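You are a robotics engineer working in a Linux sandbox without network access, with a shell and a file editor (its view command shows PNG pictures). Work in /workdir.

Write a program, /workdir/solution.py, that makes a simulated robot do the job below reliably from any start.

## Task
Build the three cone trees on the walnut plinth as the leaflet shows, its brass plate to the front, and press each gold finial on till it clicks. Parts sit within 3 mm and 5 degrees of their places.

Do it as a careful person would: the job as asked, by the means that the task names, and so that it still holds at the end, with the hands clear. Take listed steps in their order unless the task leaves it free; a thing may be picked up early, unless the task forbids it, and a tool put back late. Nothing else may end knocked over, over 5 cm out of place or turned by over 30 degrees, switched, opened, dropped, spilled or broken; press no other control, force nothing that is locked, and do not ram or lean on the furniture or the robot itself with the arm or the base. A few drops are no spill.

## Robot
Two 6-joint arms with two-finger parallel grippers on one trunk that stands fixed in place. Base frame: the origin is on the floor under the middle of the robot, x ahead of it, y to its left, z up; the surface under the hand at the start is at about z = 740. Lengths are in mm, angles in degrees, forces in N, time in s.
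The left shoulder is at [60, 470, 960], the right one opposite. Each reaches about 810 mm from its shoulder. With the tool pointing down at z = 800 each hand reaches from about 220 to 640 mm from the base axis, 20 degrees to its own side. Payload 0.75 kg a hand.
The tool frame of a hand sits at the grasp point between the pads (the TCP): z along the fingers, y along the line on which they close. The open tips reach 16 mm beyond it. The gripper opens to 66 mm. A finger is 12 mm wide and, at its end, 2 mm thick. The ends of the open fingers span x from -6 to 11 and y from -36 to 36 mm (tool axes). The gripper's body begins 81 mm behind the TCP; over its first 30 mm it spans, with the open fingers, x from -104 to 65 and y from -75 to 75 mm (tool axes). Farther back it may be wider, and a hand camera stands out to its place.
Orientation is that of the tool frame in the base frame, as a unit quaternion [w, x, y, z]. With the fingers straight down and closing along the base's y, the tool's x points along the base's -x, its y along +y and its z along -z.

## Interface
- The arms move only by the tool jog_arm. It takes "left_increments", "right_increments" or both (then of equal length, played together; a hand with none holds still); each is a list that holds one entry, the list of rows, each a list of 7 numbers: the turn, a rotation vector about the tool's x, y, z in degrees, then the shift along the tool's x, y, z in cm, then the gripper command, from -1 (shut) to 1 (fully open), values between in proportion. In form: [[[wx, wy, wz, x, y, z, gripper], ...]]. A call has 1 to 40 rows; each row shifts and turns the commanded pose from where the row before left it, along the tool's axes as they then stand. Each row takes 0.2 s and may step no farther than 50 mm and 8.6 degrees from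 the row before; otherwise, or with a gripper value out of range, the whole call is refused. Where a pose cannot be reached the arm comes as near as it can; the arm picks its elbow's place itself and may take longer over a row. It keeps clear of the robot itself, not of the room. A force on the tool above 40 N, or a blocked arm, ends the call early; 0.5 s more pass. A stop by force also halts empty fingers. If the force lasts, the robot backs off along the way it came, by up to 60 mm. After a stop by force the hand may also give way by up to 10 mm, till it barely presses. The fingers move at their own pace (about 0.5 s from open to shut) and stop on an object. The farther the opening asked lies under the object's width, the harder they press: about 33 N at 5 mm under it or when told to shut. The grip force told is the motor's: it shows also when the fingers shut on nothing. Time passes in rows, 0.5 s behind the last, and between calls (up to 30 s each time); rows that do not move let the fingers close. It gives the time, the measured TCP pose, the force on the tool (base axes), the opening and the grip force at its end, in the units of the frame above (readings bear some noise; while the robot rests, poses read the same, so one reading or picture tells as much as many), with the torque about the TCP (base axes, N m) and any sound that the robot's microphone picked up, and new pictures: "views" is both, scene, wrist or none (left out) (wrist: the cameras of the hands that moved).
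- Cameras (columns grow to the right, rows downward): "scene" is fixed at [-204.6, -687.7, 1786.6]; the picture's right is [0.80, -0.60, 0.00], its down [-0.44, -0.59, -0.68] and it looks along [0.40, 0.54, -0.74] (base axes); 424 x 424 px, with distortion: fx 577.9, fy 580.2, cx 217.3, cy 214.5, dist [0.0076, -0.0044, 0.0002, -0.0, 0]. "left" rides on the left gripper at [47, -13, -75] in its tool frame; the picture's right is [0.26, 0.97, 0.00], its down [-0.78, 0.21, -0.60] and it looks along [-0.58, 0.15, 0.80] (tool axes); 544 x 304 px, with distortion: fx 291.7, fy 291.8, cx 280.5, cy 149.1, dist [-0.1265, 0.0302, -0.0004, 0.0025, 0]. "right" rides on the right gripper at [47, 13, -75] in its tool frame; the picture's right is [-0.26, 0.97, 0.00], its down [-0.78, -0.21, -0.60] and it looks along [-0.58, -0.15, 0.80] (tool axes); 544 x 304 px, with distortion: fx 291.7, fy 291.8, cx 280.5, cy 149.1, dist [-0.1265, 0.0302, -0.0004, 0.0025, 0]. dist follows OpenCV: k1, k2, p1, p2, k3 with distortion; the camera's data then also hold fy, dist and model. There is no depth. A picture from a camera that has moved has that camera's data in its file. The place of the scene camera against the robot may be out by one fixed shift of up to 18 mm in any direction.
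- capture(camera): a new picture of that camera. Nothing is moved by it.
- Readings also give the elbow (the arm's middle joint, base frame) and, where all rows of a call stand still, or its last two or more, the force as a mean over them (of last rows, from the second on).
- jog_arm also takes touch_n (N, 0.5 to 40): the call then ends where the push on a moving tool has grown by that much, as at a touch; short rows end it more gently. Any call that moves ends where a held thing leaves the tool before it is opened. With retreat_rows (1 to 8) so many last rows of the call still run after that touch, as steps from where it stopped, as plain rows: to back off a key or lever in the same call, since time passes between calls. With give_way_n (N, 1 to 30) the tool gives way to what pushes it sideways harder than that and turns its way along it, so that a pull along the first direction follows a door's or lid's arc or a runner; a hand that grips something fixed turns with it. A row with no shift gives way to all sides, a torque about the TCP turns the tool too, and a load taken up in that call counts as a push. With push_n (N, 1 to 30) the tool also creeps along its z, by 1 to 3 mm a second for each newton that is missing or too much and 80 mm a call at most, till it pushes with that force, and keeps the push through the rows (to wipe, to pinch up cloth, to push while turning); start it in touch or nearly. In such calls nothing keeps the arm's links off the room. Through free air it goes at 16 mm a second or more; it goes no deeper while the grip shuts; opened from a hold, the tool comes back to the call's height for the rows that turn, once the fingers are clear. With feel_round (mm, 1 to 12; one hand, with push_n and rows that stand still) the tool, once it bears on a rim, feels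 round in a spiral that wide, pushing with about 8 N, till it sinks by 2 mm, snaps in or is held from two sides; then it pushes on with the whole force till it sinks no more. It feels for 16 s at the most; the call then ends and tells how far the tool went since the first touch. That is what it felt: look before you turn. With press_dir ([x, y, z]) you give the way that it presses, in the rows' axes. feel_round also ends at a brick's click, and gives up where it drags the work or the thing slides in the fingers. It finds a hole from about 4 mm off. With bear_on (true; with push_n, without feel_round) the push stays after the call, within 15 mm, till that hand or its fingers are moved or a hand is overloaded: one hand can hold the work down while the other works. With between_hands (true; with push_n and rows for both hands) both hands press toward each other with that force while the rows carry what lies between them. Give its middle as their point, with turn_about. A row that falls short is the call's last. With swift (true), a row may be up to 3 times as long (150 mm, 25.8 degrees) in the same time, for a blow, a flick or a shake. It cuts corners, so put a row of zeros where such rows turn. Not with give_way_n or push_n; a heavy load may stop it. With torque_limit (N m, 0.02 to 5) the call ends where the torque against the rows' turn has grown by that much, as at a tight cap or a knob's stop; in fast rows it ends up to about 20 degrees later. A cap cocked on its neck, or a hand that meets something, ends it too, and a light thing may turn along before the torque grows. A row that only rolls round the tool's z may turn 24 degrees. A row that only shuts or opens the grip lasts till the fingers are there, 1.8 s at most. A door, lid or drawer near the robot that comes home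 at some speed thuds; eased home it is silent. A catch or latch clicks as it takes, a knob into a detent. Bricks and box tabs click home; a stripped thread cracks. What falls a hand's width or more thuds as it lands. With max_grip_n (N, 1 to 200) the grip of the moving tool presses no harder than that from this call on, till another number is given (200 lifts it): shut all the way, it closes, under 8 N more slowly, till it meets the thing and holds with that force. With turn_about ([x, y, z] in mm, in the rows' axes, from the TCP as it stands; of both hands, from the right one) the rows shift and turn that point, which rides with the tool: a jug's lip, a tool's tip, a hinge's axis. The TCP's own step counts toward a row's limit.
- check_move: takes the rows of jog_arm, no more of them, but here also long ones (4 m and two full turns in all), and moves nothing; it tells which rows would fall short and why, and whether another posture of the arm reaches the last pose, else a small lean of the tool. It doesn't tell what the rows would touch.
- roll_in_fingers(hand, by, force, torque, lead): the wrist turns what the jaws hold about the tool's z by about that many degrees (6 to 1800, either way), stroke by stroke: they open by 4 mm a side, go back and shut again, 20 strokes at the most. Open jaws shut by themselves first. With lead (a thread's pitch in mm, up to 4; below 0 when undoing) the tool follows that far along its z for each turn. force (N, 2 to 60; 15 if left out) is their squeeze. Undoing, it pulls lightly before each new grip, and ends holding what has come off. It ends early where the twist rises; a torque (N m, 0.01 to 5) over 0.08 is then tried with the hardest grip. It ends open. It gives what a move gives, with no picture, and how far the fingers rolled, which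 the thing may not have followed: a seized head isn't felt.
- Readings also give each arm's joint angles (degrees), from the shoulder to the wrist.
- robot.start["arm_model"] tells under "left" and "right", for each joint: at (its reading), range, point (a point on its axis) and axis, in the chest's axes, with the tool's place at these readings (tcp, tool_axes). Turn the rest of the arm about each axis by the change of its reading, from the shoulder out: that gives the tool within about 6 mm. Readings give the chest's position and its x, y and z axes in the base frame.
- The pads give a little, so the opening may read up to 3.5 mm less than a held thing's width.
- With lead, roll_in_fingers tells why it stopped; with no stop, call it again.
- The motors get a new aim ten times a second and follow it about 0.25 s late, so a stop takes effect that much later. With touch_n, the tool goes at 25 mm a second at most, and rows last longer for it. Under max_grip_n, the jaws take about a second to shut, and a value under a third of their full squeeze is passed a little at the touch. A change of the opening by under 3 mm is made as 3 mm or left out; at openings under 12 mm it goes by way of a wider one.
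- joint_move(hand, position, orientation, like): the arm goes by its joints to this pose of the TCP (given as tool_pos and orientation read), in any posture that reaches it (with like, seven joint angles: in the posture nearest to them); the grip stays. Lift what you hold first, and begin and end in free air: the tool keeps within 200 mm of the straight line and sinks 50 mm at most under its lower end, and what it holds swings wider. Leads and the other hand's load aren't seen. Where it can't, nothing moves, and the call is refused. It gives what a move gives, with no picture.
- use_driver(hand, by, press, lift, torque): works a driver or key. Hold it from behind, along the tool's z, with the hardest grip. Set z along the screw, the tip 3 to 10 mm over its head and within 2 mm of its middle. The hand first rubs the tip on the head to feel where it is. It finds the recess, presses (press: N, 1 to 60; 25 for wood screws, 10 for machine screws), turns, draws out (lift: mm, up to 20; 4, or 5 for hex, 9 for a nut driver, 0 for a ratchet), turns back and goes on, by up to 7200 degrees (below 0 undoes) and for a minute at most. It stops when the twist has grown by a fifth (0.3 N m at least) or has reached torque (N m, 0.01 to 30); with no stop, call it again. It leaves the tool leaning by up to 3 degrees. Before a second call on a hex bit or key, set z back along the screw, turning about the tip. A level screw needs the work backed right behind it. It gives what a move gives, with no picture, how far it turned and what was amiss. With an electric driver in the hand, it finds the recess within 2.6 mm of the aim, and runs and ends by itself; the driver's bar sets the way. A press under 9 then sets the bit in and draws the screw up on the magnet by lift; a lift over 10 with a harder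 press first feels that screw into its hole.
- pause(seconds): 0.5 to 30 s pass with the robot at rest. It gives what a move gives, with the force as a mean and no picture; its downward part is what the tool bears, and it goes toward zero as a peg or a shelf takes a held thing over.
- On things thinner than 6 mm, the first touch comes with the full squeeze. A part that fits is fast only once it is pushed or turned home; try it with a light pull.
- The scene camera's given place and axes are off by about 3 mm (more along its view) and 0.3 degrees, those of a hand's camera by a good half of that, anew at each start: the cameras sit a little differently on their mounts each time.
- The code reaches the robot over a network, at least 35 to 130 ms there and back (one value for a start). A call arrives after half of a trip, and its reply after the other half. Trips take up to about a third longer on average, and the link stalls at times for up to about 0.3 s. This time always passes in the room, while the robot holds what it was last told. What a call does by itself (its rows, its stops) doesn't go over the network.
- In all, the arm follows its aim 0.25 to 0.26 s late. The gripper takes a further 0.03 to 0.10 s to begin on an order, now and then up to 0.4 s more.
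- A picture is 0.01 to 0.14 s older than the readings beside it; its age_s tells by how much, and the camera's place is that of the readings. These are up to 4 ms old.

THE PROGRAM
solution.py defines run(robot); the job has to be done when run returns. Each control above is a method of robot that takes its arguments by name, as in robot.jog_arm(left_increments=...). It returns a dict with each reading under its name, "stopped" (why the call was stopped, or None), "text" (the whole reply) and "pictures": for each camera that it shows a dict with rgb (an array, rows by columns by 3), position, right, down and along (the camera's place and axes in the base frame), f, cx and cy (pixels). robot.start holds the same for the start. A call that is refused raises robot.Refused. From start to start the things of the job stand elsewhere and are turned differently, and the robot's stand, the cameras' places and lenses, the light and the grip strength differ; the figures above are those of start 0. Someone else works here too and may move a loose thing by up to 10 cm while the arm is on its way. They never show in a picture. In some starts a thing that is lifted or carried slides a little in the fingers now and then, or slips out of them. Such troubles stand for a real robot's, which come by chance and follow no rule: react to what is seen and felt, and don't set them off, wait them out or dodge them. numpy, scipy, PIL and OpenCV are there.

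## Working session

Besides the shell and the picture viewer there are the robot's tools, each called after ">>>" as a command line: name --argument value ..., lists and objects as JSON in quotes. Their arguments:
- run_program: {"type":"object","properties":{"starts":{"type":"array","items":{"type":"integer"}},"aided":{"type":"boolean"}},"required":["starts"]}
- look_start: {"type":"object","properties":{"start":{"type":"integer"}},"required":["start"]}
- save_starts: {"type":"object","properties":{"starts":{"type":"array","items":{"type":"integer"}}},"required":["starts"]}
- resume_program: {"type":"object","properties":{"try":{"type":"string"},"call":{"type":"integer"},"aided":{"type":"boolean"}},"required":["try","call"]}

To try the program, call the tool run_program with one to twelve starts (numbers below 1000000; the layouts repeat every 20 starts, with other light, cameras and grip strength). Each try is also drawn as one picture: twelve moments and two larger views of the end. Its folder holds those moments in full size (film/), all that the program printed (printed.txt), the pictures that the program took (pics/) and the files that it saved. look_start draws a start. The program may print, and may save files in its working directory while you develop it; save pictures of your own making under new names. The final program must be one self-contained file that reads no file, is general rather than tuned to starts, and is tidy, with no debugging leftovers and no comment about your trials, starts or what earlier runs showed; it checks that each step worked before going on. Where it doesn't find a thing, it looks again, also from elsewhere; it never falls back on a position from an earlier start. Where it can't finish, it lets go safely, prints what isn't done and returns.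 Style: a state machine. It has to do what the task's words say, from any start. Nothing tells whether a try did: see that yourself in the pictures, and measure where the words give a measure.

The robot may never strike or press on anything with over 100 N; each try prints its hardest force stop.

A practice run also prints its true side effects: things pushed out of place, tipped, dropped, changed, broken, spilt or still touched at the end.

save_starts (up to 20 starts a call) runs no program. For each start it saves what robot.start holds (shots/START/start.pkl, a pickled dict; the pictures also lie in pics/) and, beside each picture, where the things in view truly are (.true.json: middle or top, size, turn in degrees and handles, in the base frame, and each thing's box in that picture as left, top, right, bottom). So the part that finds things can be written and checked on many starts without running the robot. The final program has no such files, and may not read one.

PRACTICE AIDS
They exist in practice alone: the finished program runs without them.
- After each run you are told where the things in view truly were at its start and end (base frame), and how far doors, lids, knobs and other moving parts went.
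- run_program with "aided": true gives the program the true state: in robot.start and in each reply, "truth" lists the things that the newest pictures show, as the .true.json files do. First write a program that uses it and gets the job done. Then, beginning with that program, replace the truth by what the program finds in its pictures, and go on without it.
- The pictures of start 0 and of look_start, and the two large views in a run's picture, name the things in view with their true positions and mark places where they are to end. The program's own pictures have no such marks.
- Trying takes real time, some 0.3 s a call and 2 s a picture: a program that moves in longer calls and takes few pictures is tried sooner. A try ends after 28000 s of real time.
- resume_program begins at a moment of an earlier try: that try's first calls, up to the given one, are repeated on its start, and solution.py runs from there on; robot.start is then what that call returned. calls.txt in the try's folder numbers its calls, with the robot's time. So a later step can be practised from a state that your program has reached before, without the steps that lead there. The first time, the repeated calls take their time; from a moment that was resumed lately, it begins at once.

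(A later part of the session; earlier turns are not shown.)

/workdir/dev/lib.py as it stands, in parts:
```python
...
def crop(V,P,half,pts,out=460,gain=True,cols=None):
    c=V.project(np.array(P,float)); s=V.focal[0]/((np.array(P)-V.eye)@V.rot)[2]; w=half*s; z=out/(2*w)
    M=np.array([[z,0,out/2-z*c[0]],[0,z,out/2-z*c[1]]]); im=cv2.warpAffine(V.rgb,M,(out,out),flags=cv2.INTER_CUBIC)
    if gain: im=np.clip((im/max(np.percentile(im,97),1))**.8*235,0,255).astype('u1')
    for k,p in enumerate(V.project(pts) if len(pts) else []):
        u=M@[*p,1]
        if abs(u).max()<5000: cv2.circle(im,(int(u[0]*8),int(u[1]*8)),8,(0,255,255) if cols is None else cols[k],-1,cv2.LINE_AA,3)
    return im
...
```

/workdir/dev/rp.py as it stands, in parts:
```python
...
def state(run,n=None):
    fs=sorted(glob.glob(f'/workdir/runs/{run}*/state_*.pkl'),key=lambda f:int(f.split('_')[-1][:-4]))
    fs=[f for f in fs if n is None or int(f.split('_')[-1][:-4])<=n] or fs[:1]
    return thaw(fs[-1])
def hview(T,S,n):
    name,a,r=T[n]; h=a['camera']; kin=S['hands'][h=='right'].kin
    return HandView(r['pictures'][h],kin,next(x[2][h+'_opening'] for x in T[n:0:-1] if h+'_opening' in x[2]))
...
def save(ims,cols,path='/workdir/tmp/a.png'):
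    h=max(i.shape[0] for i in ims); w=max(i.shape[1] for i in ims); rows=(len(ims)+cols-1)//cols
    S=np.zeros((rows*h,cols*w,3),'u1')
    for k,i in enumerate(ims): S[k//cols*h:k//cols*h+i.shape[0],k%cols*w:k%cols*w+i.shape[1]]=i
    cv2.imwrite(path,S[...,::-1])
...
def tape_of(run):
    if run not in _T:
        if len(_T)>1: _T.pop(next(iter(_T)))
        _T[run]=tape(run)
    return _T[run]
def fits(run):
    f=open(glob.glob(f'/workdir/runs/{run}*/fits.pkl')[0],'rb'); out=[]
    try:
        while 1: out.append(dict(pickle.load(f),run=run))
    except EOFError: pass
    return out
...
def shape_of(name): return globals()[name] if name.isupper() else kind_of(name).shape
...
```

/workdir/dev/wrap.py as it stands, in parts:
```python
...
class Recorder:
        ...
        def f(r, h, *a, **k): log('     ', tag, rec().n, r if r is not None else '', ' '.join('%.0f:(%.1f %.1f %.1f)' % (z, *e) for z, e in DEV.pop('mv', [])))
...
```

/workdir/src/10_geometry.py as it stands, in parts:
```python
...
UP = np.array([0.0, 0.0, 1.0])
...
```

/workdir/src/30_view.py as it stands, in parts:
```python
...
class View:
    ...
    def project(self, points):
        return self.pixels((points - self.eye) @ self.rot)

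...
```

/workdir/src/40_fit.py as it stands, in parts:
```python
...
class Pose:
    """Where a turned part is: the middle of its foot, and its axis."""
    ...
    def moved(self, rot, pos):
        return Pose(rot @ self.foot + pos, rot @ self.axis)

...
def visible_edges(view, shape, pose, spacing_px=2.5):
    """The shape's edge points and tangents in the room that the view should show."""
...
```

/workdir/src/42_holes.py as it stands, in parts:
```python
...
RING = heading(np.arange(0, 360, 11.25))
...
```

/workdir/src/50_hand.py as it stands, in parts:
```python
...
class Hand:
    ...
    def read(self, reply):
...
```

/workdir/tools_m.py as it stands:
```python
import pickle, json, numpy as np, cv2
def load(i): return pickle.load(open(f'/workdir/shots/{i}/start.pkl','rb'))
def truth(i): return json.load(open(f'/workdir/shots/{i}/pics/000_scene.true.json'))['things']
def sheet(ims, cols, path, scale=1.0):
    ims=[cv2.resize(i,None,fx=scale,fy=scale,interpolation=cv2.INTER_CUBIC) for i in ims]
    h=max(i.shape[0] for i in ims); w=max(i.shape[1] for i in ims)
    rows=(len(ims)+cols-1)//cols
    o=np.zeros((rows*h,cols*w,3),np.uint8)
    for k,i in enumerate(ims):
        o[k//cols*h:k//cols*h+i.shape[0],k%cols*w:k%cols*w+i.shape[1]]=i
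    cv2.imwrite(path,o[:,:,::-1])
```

```bash
cd /workdir && cat dev/lib.py | head -60; cat > /tmp/q.py <<'E'
exec(open('/workdir/dev/rp.py').read())
np.set_printoptions(precision=2,suppress=True,linewidth=200)
run='037_start100'
T=tape_of(run); S=state(run,84)
F={f['n']:f for f in fits(run) if f['who']=='look'}
hole=np.array([353.4,-8.3,774.6])
ims=[]
for n in (106,116,125,135,144,154,164,174,184,312,557,637):
    V=hview(T,S,n); f=F[n]; p=Pose(*f['pose']).moved(*V.tool)
    tr=[(t['centre'],t['tilt'],t['yaw']) for t in T[n][2]['truth'] if t['name'].endswith('long rod')]
    print(n,'foot',p.foot,'axis deg',np.degrees(p.axis[:2]),tr, 'q',V.q)
    pts=np.vstack([hole+5*RING[::2],p.foot+5*RING[::2]])
    ims.append(crop(V,hole+5*UP,22,pts,300))
save(ims,4)
E
python /tmp/q.py
```

```text
import pickle,glob,sys,time
sys.path.insert(0,'/workdir'); sys.path.insert(0,'/workdir/dev')
for f in sorted(glob.glob('/workdir/src/*.py')): exec(compile(open(f).read(),f,'exec'))
from tools_m import sheet
np.set_printoptions(precision=2,suppress=True,linewidth=170)
STARTS=(21,23,27,28,29,33,35,38)
def survey(st): return pickle.load(open(f'/workdir/runs/017_start{st}/out.pkl','rb'))
def truths(L):
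    T=[]
    for h,r in L:
        for t in r['truth']:
            if not any(t['name']==u['name'] and np.linalg.norm(np.subtract(t['centre'],u['centre']))<5 for u in T): T.append(t)
    return T
def crop(V,P,half,pts,out=460,gain=True,cols=None):
    c=V.project(np.array(P,float)); s=V.focal[0]/((np.array(P)-V.eye)@V.rot)[2]; w=half*s; z=out/(2*w)
    M=np.array([[z,0,out/2-z*c[0]],[0,z,out/2-z*c[1]]]); im=cv2.warpAffine(V.rgb,M,(out,out),flags=cv2.INTER_CUBIC)
    if gain: im=np.clip((im/max(np.percentile(im,97),1))**.8*235,0,255).astype('u1')
    for k,p in enumerate(V.project(pts) if len(pts) else []):
        u=M@[*p,1]
        if abs(u).max()<5000: cv2.circle(im,(int(u[0]*8),int(u[1]*8)),8,(0,255,255) if cols is None else cols[k],-1,cv2.LINE_AA,3)
    return im
def nominal_mounts():
    from tools_m import load
    out={}
    for h in ('left','right'):
        Rs=[];ps=[]
        for i in range(20):
            s=load(i); w,x,y,z=s[h+'_orientation']; R=Rotation.from_quat([x,y,z,w]).as_matrix(); V=View(s['pictures'][h]); Rs.append(R.T@V.rot); ps.append(R.T@(V.eye-s[h+'_tool_pos']))
        out[h]=(Rotation.from_matrix(Rs).mean().as_matrix(),np.mean(ps,0))
    return out
import os
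if not os.path.exists('/workdir/tmp/mounts.pkl'): pickle.dump(nominal_mounts(),open('/workdir/tmp/mounts.pkl','wb'))
MOUNTS=pickle.load(open('/workdir/tmp/mounts.pkl','rb'))
def survey_views(st,cal=None):
    L=survey(st); K={h:Kinematics(1 if h=='right' else -1) for h in MOUNTS}
    for h in K:
        K[h].mount=MOUNTS[h]
        if cal is not None: K[h].cal=cal[h]
    return [HandView(r['pictures'][h],K[h],66) for h,r in L],K,truths(L)
def tape(run):
    out=[]
    for p in sorted(glob.glob(glob.glob(f'/workdir/runs/{run}*')[0]+'/tape*.pkl')):
        f=open(p,'rb')
        try:
            while 1: out.append(pickle.load(f))
        except EOFError: pass
    return out
def told(r,h):
    w,x,y,z=r[h+'_orientation']; return Rotation.from_quat([x,y,z,w]).as_matrix(),np.array(r[h+'_tool_pos'],float)
def cmd_track(T,h):
    k=Kinematics(1 if h=='right' else -1); R,p=told(T[0],h); out=[]
    for n,(name,a,r) in enumerate(T[1:],1):
        if name=='jog_arm' and h+'_increments' in a:
            for row in a[h+'_increments'][0]:
                p=p+R@np.array(row[3:6])*10; R=R@turn(row[:3])
            out.append((n,k.read_joints(R,p),k.read_joints(*told(r,h)),len(a[h+'_increments'][0]),r))
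    return out
def jac(k,q):
    R,p=k.read_pose(q); Rs,ps=k.read_pose(q+1e-3*np.eye(6))
    return np.vstack([(ps-p).T/1000,np.radians(turn_of(Rs@R.T)).T])/np.radians(1e-3)
106 foot [354.54  -8.15 794.06] axis deg [-0.53 -0.21] [([355.0, -11.0, 889.0], 1, -111.0)] q [ 62.89  29.84  92.41 -28.94  33.97  53.83]
116 foot [352.88 -10.4  777.33] axis deg [0.17 0.66] [([354.0, -12.0, 873.0], 2, -113.0)] q [ 62.82  31.63  92.57 -29.24  33.03  54.96]
125 foot [353.11  -8.95 777.  ] axis deg [0.41 0.84] [([356.0, -10.0, 872.0], 4, -113.0)] q [ 62.85  31.97  91.96 -28.89  33.39  54.18]
135 foot [353.22 -10.43 779.6 ] axis deg [0.06 0.57] [([355.0, -12.0, 875.0], 3, -114.0)] q [ 62.95  31.49  92.33 -29.49  33.69  55.11]
144 foot [351.99  -8.09 776.67] axis deg [0.61 0.56] [([355.0, -9.0, 872.0], 4, -115.0)] q [ 62.97  31.99  92.03 -28.99  33.28  54.83]
154 foot [353.61 -11.17 777.  ] axis deg [0.52 1.3 ] [([357.0, -11.0, 872.0], 5, -115.0)] q [ 62.68  31.76  92.35 -28.92  33.15  54.27]
164 foot [356.27  -8.92 778.23] axis deg [0.1  0.35] [([360.0, -10.0, 874.0], 5, -115.0)] q [ 62.53  31.59  92.8  -30.11  31.88  55.78]
174 foot [349.87 -11.32 776.28] axis deg [0.28 0.13] [([351.0, -14.0, 872.0], 2, -115.0)] q [ 63.82  30.51  96.56 -38.59  29.02  64.49]
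184 foot [353.86 -10.29 790.63] axis deg [-0.51  0.31] [([354.0, -12.0, 886.0], 2, -121.0)] q [ 65.08  30.46  93.66 -40.21  35.22  70.48]
312 foot [352.59  -8.61 791.6 ] axis deg [0.35 0.29] [([353.0, -11.0, 887.0], 7, -122.0)] q [ 65.08  29.95  93.88 -37.42  35.04  69.02]
557 foot [355.41  -6.78 796.16] axis deg [-0.9 -0.6] [([355.0, -11.0, 890.0], 1, -128.0)] q [ 62.7   29.86  92.47 -28.37  33.33  53.52]
637 foot [352.63  -8.85 791.79] axis deg [0.48 0.05] [([354.0, -11.0, 886.0], 3, -126.0)] q [ 65.2   30.63  93.98 -41.73  34.47  73.16]
```

View /workdir/tmp/a.png

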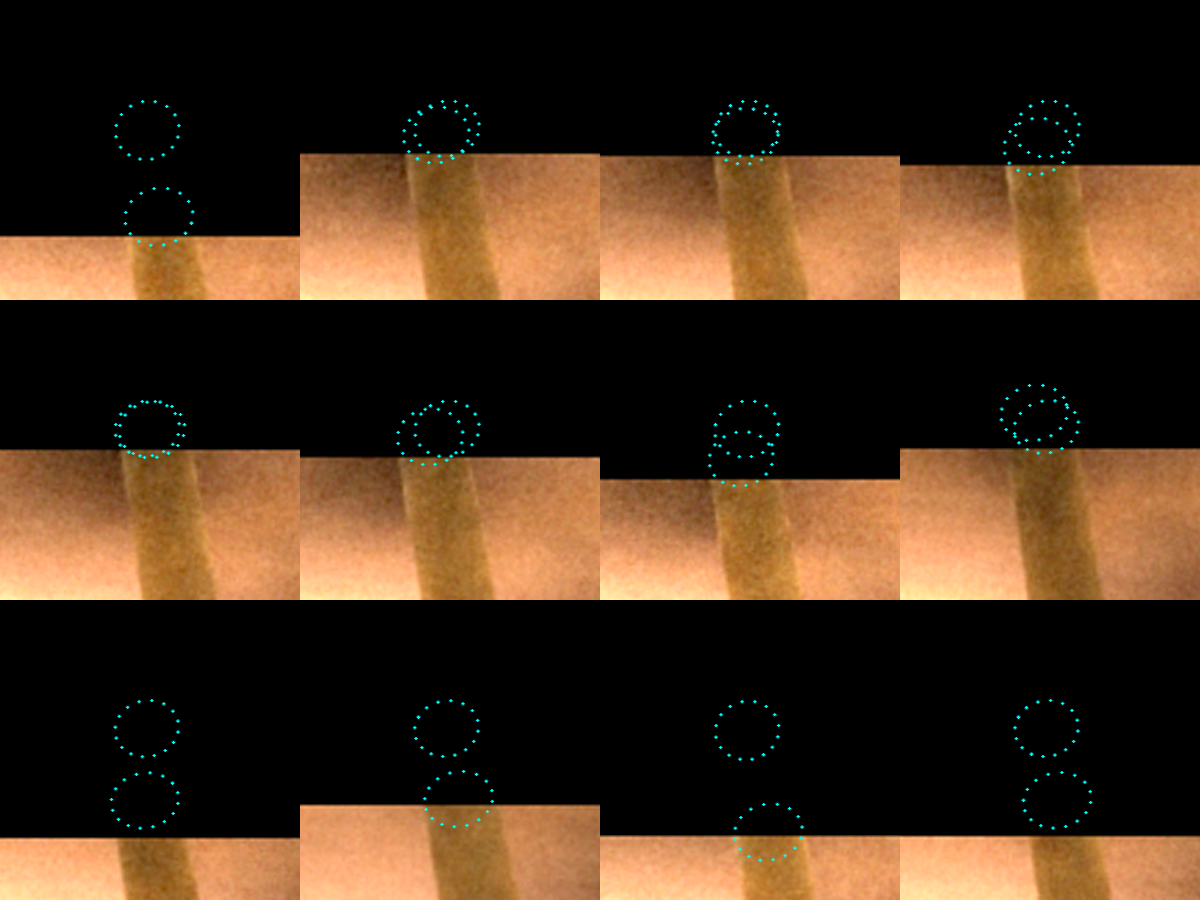

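```bash
cd /workdir && cat src/37_parts.py src/40_fit.py src/60_plan.py
```

```text
# ----------------------------------------------------------------------------- the parts

TENON_LENGTH = 11.2


def rod_shape(length):
    shoulder = length - TENON_LENGTH
    return Shape([(0, 0), (3.7, 0), (4.95, 1.3), (4.95, shoulder - 0.9), (4.05, shoulder), (2.95, shoulder),
                  (2.95, length - 1.2), (1.7, length), (0, length)], smooth=(1, 2, 4, 6))


def disc_shape(radius):
    return Shape([(5.5, 0), (radius, 0), (radius, 3.2), (radius - 6.5, 3.2), (radius - 6.5, 8), (11, 8), (11, 20),
                  (5.5, 20)])


def cone_shape(radius, height):
    return Shape([(radius - 2, 0), (radius, 0), (8.4, height + 0.9), (6.5, height + 0.9)])


SPOOL = Shape([(5.5, 0.8), (16.8, 0), (16.8, 3.1), (15, 4.8), (15, 29.8), (16.8, 31.5), (16.8, 34.6), (5.5, 33.7)])
COLLAR = Shape([(21.2, 3.2), (22, 3.2), (25.3, 7), (22, 17), (18, 19)], ragged=(2, 3))
FINIAL = Shape([(3.2, 0), (7.6, 0), (9.9, 3), (11.25, 6.5), (11.5, 10.5), (11.3, 14.5), (9.6, 18.3), (5, 23.1), (0, 30.6)],
               smooth=range(1, 8))
HOLE = Shape([(0, 0), (5.4, 0), (0, 0.01)])
TENON = Shape([(0, 0), (2.95, 0), (2.95, 10), (1.7, TENON_LENGTH), (0, TENON_LENGTH)], smooth=(2,))
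ROD_TOP = rod_shape(60)
PLINTH_FACE = Oblong(89.3, 319.2)
BALL = 11.0
BALL_SHAPE = Shape([(11.3 * np.sin(a), BALL - BALL * np.cos(a)) for a in np.linspace(0, np.pi, 9)], smooth=range(9))


@dataclasses.dataclass(eq=False)
class Kind:
    """What a part looks like, how it is held and how high above the plinth its foot belongs."""

    name: str
    role: str
    shape: Shape
    rings: tuple
    seat: float
    grip: float
    depth: float
    width: float
    opening: float
    force: float
    taper: float = 0.0

    def lying(self, spot, azimuth):
        """The pose of such a part on its side, with its middle over a spot on the floor."""
        axis = unit(heading(azimuth) - self.taper * UP)
        foot = spot - self.shape.height / 2 * axis * [1, 1, 0]
        return Pose(foot + self.shape.radius / np.hypot(1, self.taper) * UP, axis)


def rod(name, length):
    return Kind(name, "rod", rod_shape(length), (), -22.0, max(44, length - 132), 7, 9.9, 32, 200)


def disc(name, radius):
    return Kind(name, "disc", disc_shape(radius), ((radius, 3), (11, 20), (5.3, 20)), 34.0, 19.5, 9, 22, 42, 200)


def cone(name, radius, height):
    rings = ((radius, 3), (8.5, height), (6.5, height))
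    return Kind(name, "cone", cone_shape(radius, height), rings, 37.2, height - 22, 8, 31.5, 52, 19, 0.235)


def collar(cone_height):
    return Kind("collar", "collar", COLLAR, ((19, 20), (25, 3)), cone_height - 21.3, 12, 9, 50.5, 66, 25)


def finial(cone_height):
    return Kind("finial", "finial", FINIAL, ((11.8, 11),), cone_height + 39.0, 12, 10, 22.5, 44, 200)


SPOOL_KIND = Kind("spool", "spool", SPOOL, ((17, 34), (5.3, 34)), 0.0, 32, 8, 34, 54, 200)
# The leaflet: its steps in order, each with the trees from the robot's right to its left.
LEAFLET = [
    [rod("short rod", 151.5), rod("long rod", 191.5), rod("medium rod", 171.5)],
    [SPOOL_KIND] * 3,
    [disc("small disc", 29), disc("large disc", 39), disc("medium disc", 34)],
    [cone("brocade cone", 27.5, 80), cone("paisley cone", 37.5, 120), cone("striped cone", 32.5, 100)],
    [collar(80), collar(120), collar(100)],
    [finial(80), finial(120), finial(100)],
]


class Part:
    def __init__(self, kind, pose):
        self.kind, self.pose = kind, pose

    def stands(self):
        return self.pose.axis[2] > 0.7

    def middle(self):
        return self.pose.at(self.kind.shape.height / 2)

    def top(self):
        return self.pose.at(self.kind.shape.height)

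    def surface(self):
        return self.kind.shape.surface() @ frame_of(self.pose.axis).T + self.pose.foot

    def bounds(self):
        ends = np.array([self.pose.foot, self.top()])
        girth = self.kind.shape.radius * np.sqrt(np.maximum(1 - self.pose.axis ** 2, 0))
        return ends.min(0) - girth, ends.max(0) + girth

    def distance(self, points):
        offsets = points - self.pose.foot
        height = offsets @ self.pose.axis
        radius = np.sqrt(np.maximum((offsets ** 2).sum(-1) - height ** 2, 0))
        return self.kind.shape.distance(radius, height)


class Block:
    """A box that the hands keep away from."""

    def __init__(self, middle, size, rot=np.eye(3)):
        self.middle, self.half, self.rot = np.array(middle, float), np.array(size) / 2, rot

    def bounds(self):
        reach = np.abs(self.rot) @ self.half
        return self.middle - reach, self.middle + reach

    def beyond(self, points):
        """How far points lie outside each pair of faces."""
        return np.abs((points - self.middle) @ self.rot) - self.half

    def distance(self, points):
        return np.linalg.norm(np.maximum(self.beyond(points), 0), axis=-1)


# ----------------------------------------------------------------------------- fitting edges

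class Pose:
    """Where a turned part is: the middle of its foot, and its axis."""

    def __init__(self, foot, axis=UP):
        self.foot = np.array(foot, float)
        self.axis = unit(np.array(axis, float))

    def at(self, height):
        return self.foot + height * self.axis

    def moved(self, rot, pos):
        return Pose(rot @ self.foot + pos, rot @ self.axis)

    def within(self, rot, pos):
        return Pose((self.foot - pos) @ rot, self.axis @ rot)

    def stepped(self, step, pivot):
        """Shifted by step[:3] and turned by step[3:] (degrees) about the point at that height."""
        axis = turn(step[3:]) @ self.axis
        return Pose(self.at(pivot) + step[:3] - pivot * axis, axis)


class Trace:
    """The picture's edges across the curves of a model."""

    def __init__(self, view, points, tangents, pivot, axis, window):
        uv = view.project(points)
        along = unit(view.project(points + 0.05 * tangents) - uv)
        across = along[:, ::-1] * [1, -1]
        shift = np.stack([((view.project(points + 0.05 * e) - uv) * across).sum(1) for e in np.eye(3)], 1) / 0.05
        self.jacobian = np.hstack([shift, np.radians(np.cross(points - pivot, shift))])
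        self.swelling = (unit(np.cross(axis, np.cross(points - pivot, axis))) * shift).sum(1, keepdims=True)
        self.offsets = np.arange(-np.ceil(window), np.ceil(window) + 0.1, 0.5)
        reach = np.arange(-np.ceil(window) - 1, np.ceil(window) + 1.1, 0.5)
        line = uv[:, None] + reach[:, None] * across[:, None]
        before, on, after = (sample(view.light, line + k * along[:, None]) for k in (-1.0, 0.0, 1.0))
        mean = (before + on + after) / 3
        slope = np.linalg.norm(mean[:, 2:] - mean[:, :-2], axis=-1)
        aslant = np.linalg.norm(after - before, axis=-1)[:, 1:-1] / 2
        contrast = np.maximum(slope - 1.3 * aslant, 0)[:, 1:-1] / sample(view.level, line[:, 2:-2])
        self.strength = contrast ** 2 / (contrast ** 2 + 0.15 ** 2)
        low, mid, high = slope[:, :-2], slope[:, 1:-1], slope[:, 2:]
        self.peaks = np.where((mid >= low) & (mid > high), self.strength, 0.0)
        self.peak_at = self.offsets + np.clip(0.25 * (high - low) / np.maximum(2 * mid - low - high, 1e-6), -0.3, 0.3)

    def scores(self, steps):
        """Summed edge strength for each trial step of the model."""
        index = np.rint((steps @ self.jacobian.T - self.offsets[0]) * 2).astype(int)
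        padded = np.pad(self.strength, ((0, 0), (1, 1)))
        return padded[np.arange(len(padded)), np.clip(index + 1, 0, padded.shape[1] - 1)].sum(1)

    def pulls(self, step, sigma):
        """For each point the likeliest edge's offset, and its weight."""
        likely = self.peaks * np.exp(-0.5 * ((self.peak_at - (self.jacobian @ step[:6])[:, None]) / sigma) ** 2)
        rows, best = np.arange(len(likely)), likely.argmax(1)
        return self.peak_at[rows, best], likely[rows, best]


def visible_edges(view, shape, pose, spacing_px=2.5):
    """The shape's edge points and tangents in the room that the view should show."""
    frame = frame_of(pose.axis)
    distance = np.linalg.norm(pose.at(shape.height / 2) - view.eye)
    points, tangents = shape.edges((view.eye - pose.foot) @ frame, spacing_px * distance / view.focal[0])
    points, tangents = points @ frame.T + pose.foot, tangents @ frame.T
    keep = view.sees(points)
    return points[keep], tangents[keep]


def traces_of(shape, pose, views, pivot, spread):
    """A trace for each view that shows the shape, as wide as the spread calls for."""
    traces = []
    for view in views:
        middle = pose.at(shape.height / 2)
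        scale = view.focal[0] / np.linalg.norm(middle - view.eye)
        if view.inside(view.project(middle), -scale * max(shape.radius, shape.height / 2)):
            points, tangents = visible_edges(view, shape, pose)
            play = spread[:3].max() + np.radians(spread[3:].max()) * max(shape.radius, shape.height - pivot, pivot)
            if len(points) >= 8:
                traces.append(Trace(view, points, tangents, pose.at(pivot), pose.axis, min(3 + 2.5 * play * scale, 80)))
    return traces


def fit_pose(shape, guess, views, spread, pivot=0.0):
    """Lays a shape on the pictures' edges. Gives its pose and the share of its edges found.

    spread is how far the guess may be off: three shifts, and three turns about the point at
    the pivot's height. Edges may all show a little outside or inside the shape."""
    spread = np.array(spread, float) + 1e-3
    traces = traces_of(shape, guess, views, pivot, spread)
    count = sum(len(trace.jacobian) for trace in traces)
    if count < 20:
        return guess, 0.0
    noise = np.random.default_rng(0).normal(size=(1200, 6)) * spread
    best = np.zeros((1, 6))
    for width in (1.2, 0.4, 0.15, 0.06):
        steps = np.vstack([best, np.resize(best, noise.shape) + width * noise])
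        scores = sum(trace.scores(steps) for trace in traces) / count - 0.006 * ((steps / spread) ** 2).sum(1)
        best = steps[np.argsort(-scores)[:12]]
    total, firmness = best[0], np.append(spread, 0.15) ** -2
    for sigmas in ((2.0, 1.4, 1.0), (1.0, 0.8, 0.8)):
        traces = traces_of(shape, guess.stepped(total, pivot), views, pivot, np.zeros(6))
        if not traces:
            return guess, 0.0
        jacobian, step = np.vstack([np.hstack([trace.jacobian, trace.swelling]) for trace in traces]), np.zeros(7)
        for sigma in sigmas:
            offsets, weights = np.hstack([trace.pulls(step, sigma) for trace in traces])
            weighed = jacobian.T * weights
            step = np.linalg.solve(weighed @ jacobian + np.diag(firmness), weighed @ offsets - firmness * [*total, 0])
        total = total + step[:6]
    return guess.stepped(total, pivot), float(weights.mean())


# ----------------------------------------------------------------------------- choosing postures

AZIMUTHS = np.arange(-180, 180, 6.0)
LEANS = (35, 25, 45, 55, 70, 90, 18, 10)
STAND_OFF = 65.0
DESCENT = 6.0
HOVER = 17.0
LIFT = 45.0
PAD_MIDDLE = 3.0
# A finial is pressed with the palm, whose slot takes its spike, while the fingers stand open round the tree.
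PALM = np.array([-1.2, 0.0, -68.7])
SPIKE = 17.0
PRESS_STAND_OFF = 88.0


def way_cost(q, gap, least=2.5):
    """Prefers room, and postures away from full stretch and from the joints' limits."""
    q = np.nan_to_num(q)
    excess = [(60 - q[..., 2]) / 22, (32 - q[..., 4]) / 9, (q[..., 4] - 105) / 9, np.abs(q[..., 3]) / 45,
              (np.abs(q[..., 5]) - 60) / 50]
    strain = sum(np.maximum(term, 0) ** 2 for term in excess).max(1)
    return np.where(gap >= least, strain + (np.maximum(12 - gap, 0) / 4) ** 2, np.inf)


def grip_pose(scene, part, rot):
    """Where the tool stands when it grips a part with that rotation, and by how much the floor holds it up."""
    kind = part.kind
    place = part.pose.at(kind.grip) - rot @ [PAD_MIDDLE, 0, kind.depth]
    halves = np.outer([-1, 1], [kind.width / 2, kind.opening / 2 + 2]).ravel()
    tips = box((-1, 8), halves, (16.5,)) @ np.swapaxes(rot, -1, -2) + place[..., None, :]
    raised = np.maximum((scene.floor_at(tips) - 1.5 - tips[..., 2]).max(-1), 0)
    return place + raised[..., None] * UP, raised


def press_pose(finial, rot):
    return finial.pose.at(SPIKE) - rot @ PALM


def planned_load(kind, lean):
    """A part as it would sit in the fingers, in the tool's axes."""
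    axis = UP @ attitude(0, lean)
    return Part(kind, Pose([PAD_MIDDLE, 0, kind.depth] - kind.grip * axis, axis))


def best_pick(kin, things, scene, part, lean):
    """The cost of the best way to pick a part up, with the tool's rotation and the fingers' opening."""
    kind = part.kind
    rots = frame_of(part.pose.axis) @ attitude(AZIMUTHS, lean)
    places, raised = grip_pose(scene, part, rots)
    ups, backs = np.array([0, 1, 0.6, 0])[:, None] * DESCENT, np.array([0, 0, 0.4, 1])[:, None] * STAND_OFF
    ways = places[:, None] + ups * UP - backs * rots[:, None, :, 2]
    others = [thing for thing in things if thing is not part]
    if not part.stands() and part.bounds()[0][2] > PLINTH_TOP - 8:
        others = [thing for thing in others if thing is not scene.plinth]
    floor = TABLE_TOP - 3
    lifts = places[:, None] + np.array([[0, 0, 20], [0, 0, LIFT]])
    lifting = Space(kin, others, kind.width).along(rots[:, None], lifts, floor)[1]
    picks = []
    for opening, penalty in ((kind.opening, 0.0), (kind.width + 11, 2.5)):
        q, gap = Space(kin, others, opening).along(rots[:, None], ways, floor)
        own = Space(kin, [part], opening).along(rots[:, None], ways, floor)[1]
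        gap = np.where((own > 1.5) & (raised < 6.5), np.minimum(gap, lifting), -1)
        cost = way_cost(q, gap) + (raised / 2.5) ** 2 + penalty
        picks.append((cost.min(), rots[cost.argmin()], opening))
    return min(picks, key=lambda pick: pick[0])


def best_seating(kin, things, load, seat, entry, least=5.5):
    """The cost of the best way to lower a load from entry into a pose, and the tool's rotation."""
    forward = unit(np.cross([0, 1, 0], load.pose.axis))
    upright = np.array([forward, np.cross(load.pose.axis, forward), load.pose.axis])
    rots = frame_of(seat.axis) @ about(2, AZIMUTHS) @ upright
    places = np.linspace(entry + HOVER * UP, seat.foot + 2 * UP, 5) - (rots @ load.pose.foot)[:, None]
    retreat = places[:, -1:] - np.array([[0.4], [1]]) * STAND_OFF * rots[:, None, :, 2]
    ways = np.concatenate([places, retreat], 1)
    cost = way_cost(*Space(kin, things, load.kind.opening).along(rots[:, None], ways, BOARD_TOP - 1), least)
    return cost.min(), rots[cost.argmin()]


def best_press(kin, things, finial):
    """The cost of the best way to press a finial home, and the tool's rotation."""
    azimuths, leans = (grid.ravel() for grid in np.meshgrid(AZIMUTHS, (0, 5, 10, 15, 20, 25, 32)))
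    rots = attitude(azimuths, leans)
    ways = press_pose(finial, rots)[:, None] - np.array([[0], [0.4], [1]]) * PRESS_STAND_OFF * rots[:, None, :, 2]
    others = [thing for thing in things if thing is not finial]
    cost = way_cost(*Space(kin, others, FULL_OPENING).along(rots[:, None], ways)) + (leans / 14) ** 2
    return cost.min(), rots[cost.argmin()]


def vantages(space, eye, marks, near, ignoring, rng):
    """Up to two postures, close to a given one, from which the camera sees the marks from different sides.

    eye is the camera's view in the tool's axes."""
    swing, lean, reach, u, v = rng.uniform((-65, 0, 100, 0.12, 0.15), (65, 42, 210, 0.88, 0.85), (1200, 5)).T
    across = space.kin.pose(near)[0][:, 1]
    rots = attitude(np.degrees(np.arctan2(-across[0], across[1])) + swing, lean)
    spots = eye.eye + reach[:, None] * eye.rays(np.column_stack([u, v]) * eye.size)
    places = marks[0] - (rots @ spots[..., None])[..., 0]
    seen = eye.sees((marks - places[:, None]) @ rots, 8).mean(1)
    keep = np.flatnonzero(seen > 0.5)
    q, gap = space.along(rots[keep, None], places[keep, None])
    keep, q, gap = keep[gap > 14], q[gap > 14], gap[gap > 14]
    if not len(keep):
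        return []
    eyes = places[keep] + rots[keep] @ eye.eye
    lines = marks + np.linspace(0.05, 0.8, 16)[:, None, None, None] * (eyes[:, None] - marks)
    hidden = (gaps(lines, [thing for thing in space.things if thing not in ignoring]) < 1).any(0).mean(1)
    effort = np.linalg.norm((q[:, 0] - near) * JOINT_LEVERS, axis=1)
    cost = 12 * (1 - seen[keep] + hidden) + 0.5 * way_cost(q, gap - 10) + reach[keep] / 100 + effort / 300
    bearings = unit(eyes - marks[0])
    first = cost.argmin()
    apart = np.degrees(np.arccos(np.clip(bearings @ bearings[first], -1, 1)))
    second = (cost + (np.maximum(40 - apart, 0) / 16) ** 2).argmin()
    return [q[i, 0] for i in dict.fromkeys((second, first))]
```

```bash
cd /workdir && cat > /tmp/q.py <<'E'
exec(open('/workdir/dev/rp.py').read())
np.set_printoptions(precision=2,suppress=True,linewidth=200)
run='037_start100'
T=tape_of(run); S=state(run,84)
F={f['n']:f for f in fits(run) if f['who']=='look'}
ims=[]
for n in (69,106,154,312):
    V=hview(T,S,n); f=F[n]; p=Pose(*f['pose']).moved(*V.tool)
    pts=visible_edges(V,shape_of(f['name']),p,5)[0]
    im=V.rgb.copy()
    for u in V.project(pts): cv2.circle(im,(int(u[0]),int(u[1])),0,(0,255,255),-1)
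    ims.append(im)
save(ims,2)
E
python /tmp/q.py
```

```text
(no output)
```

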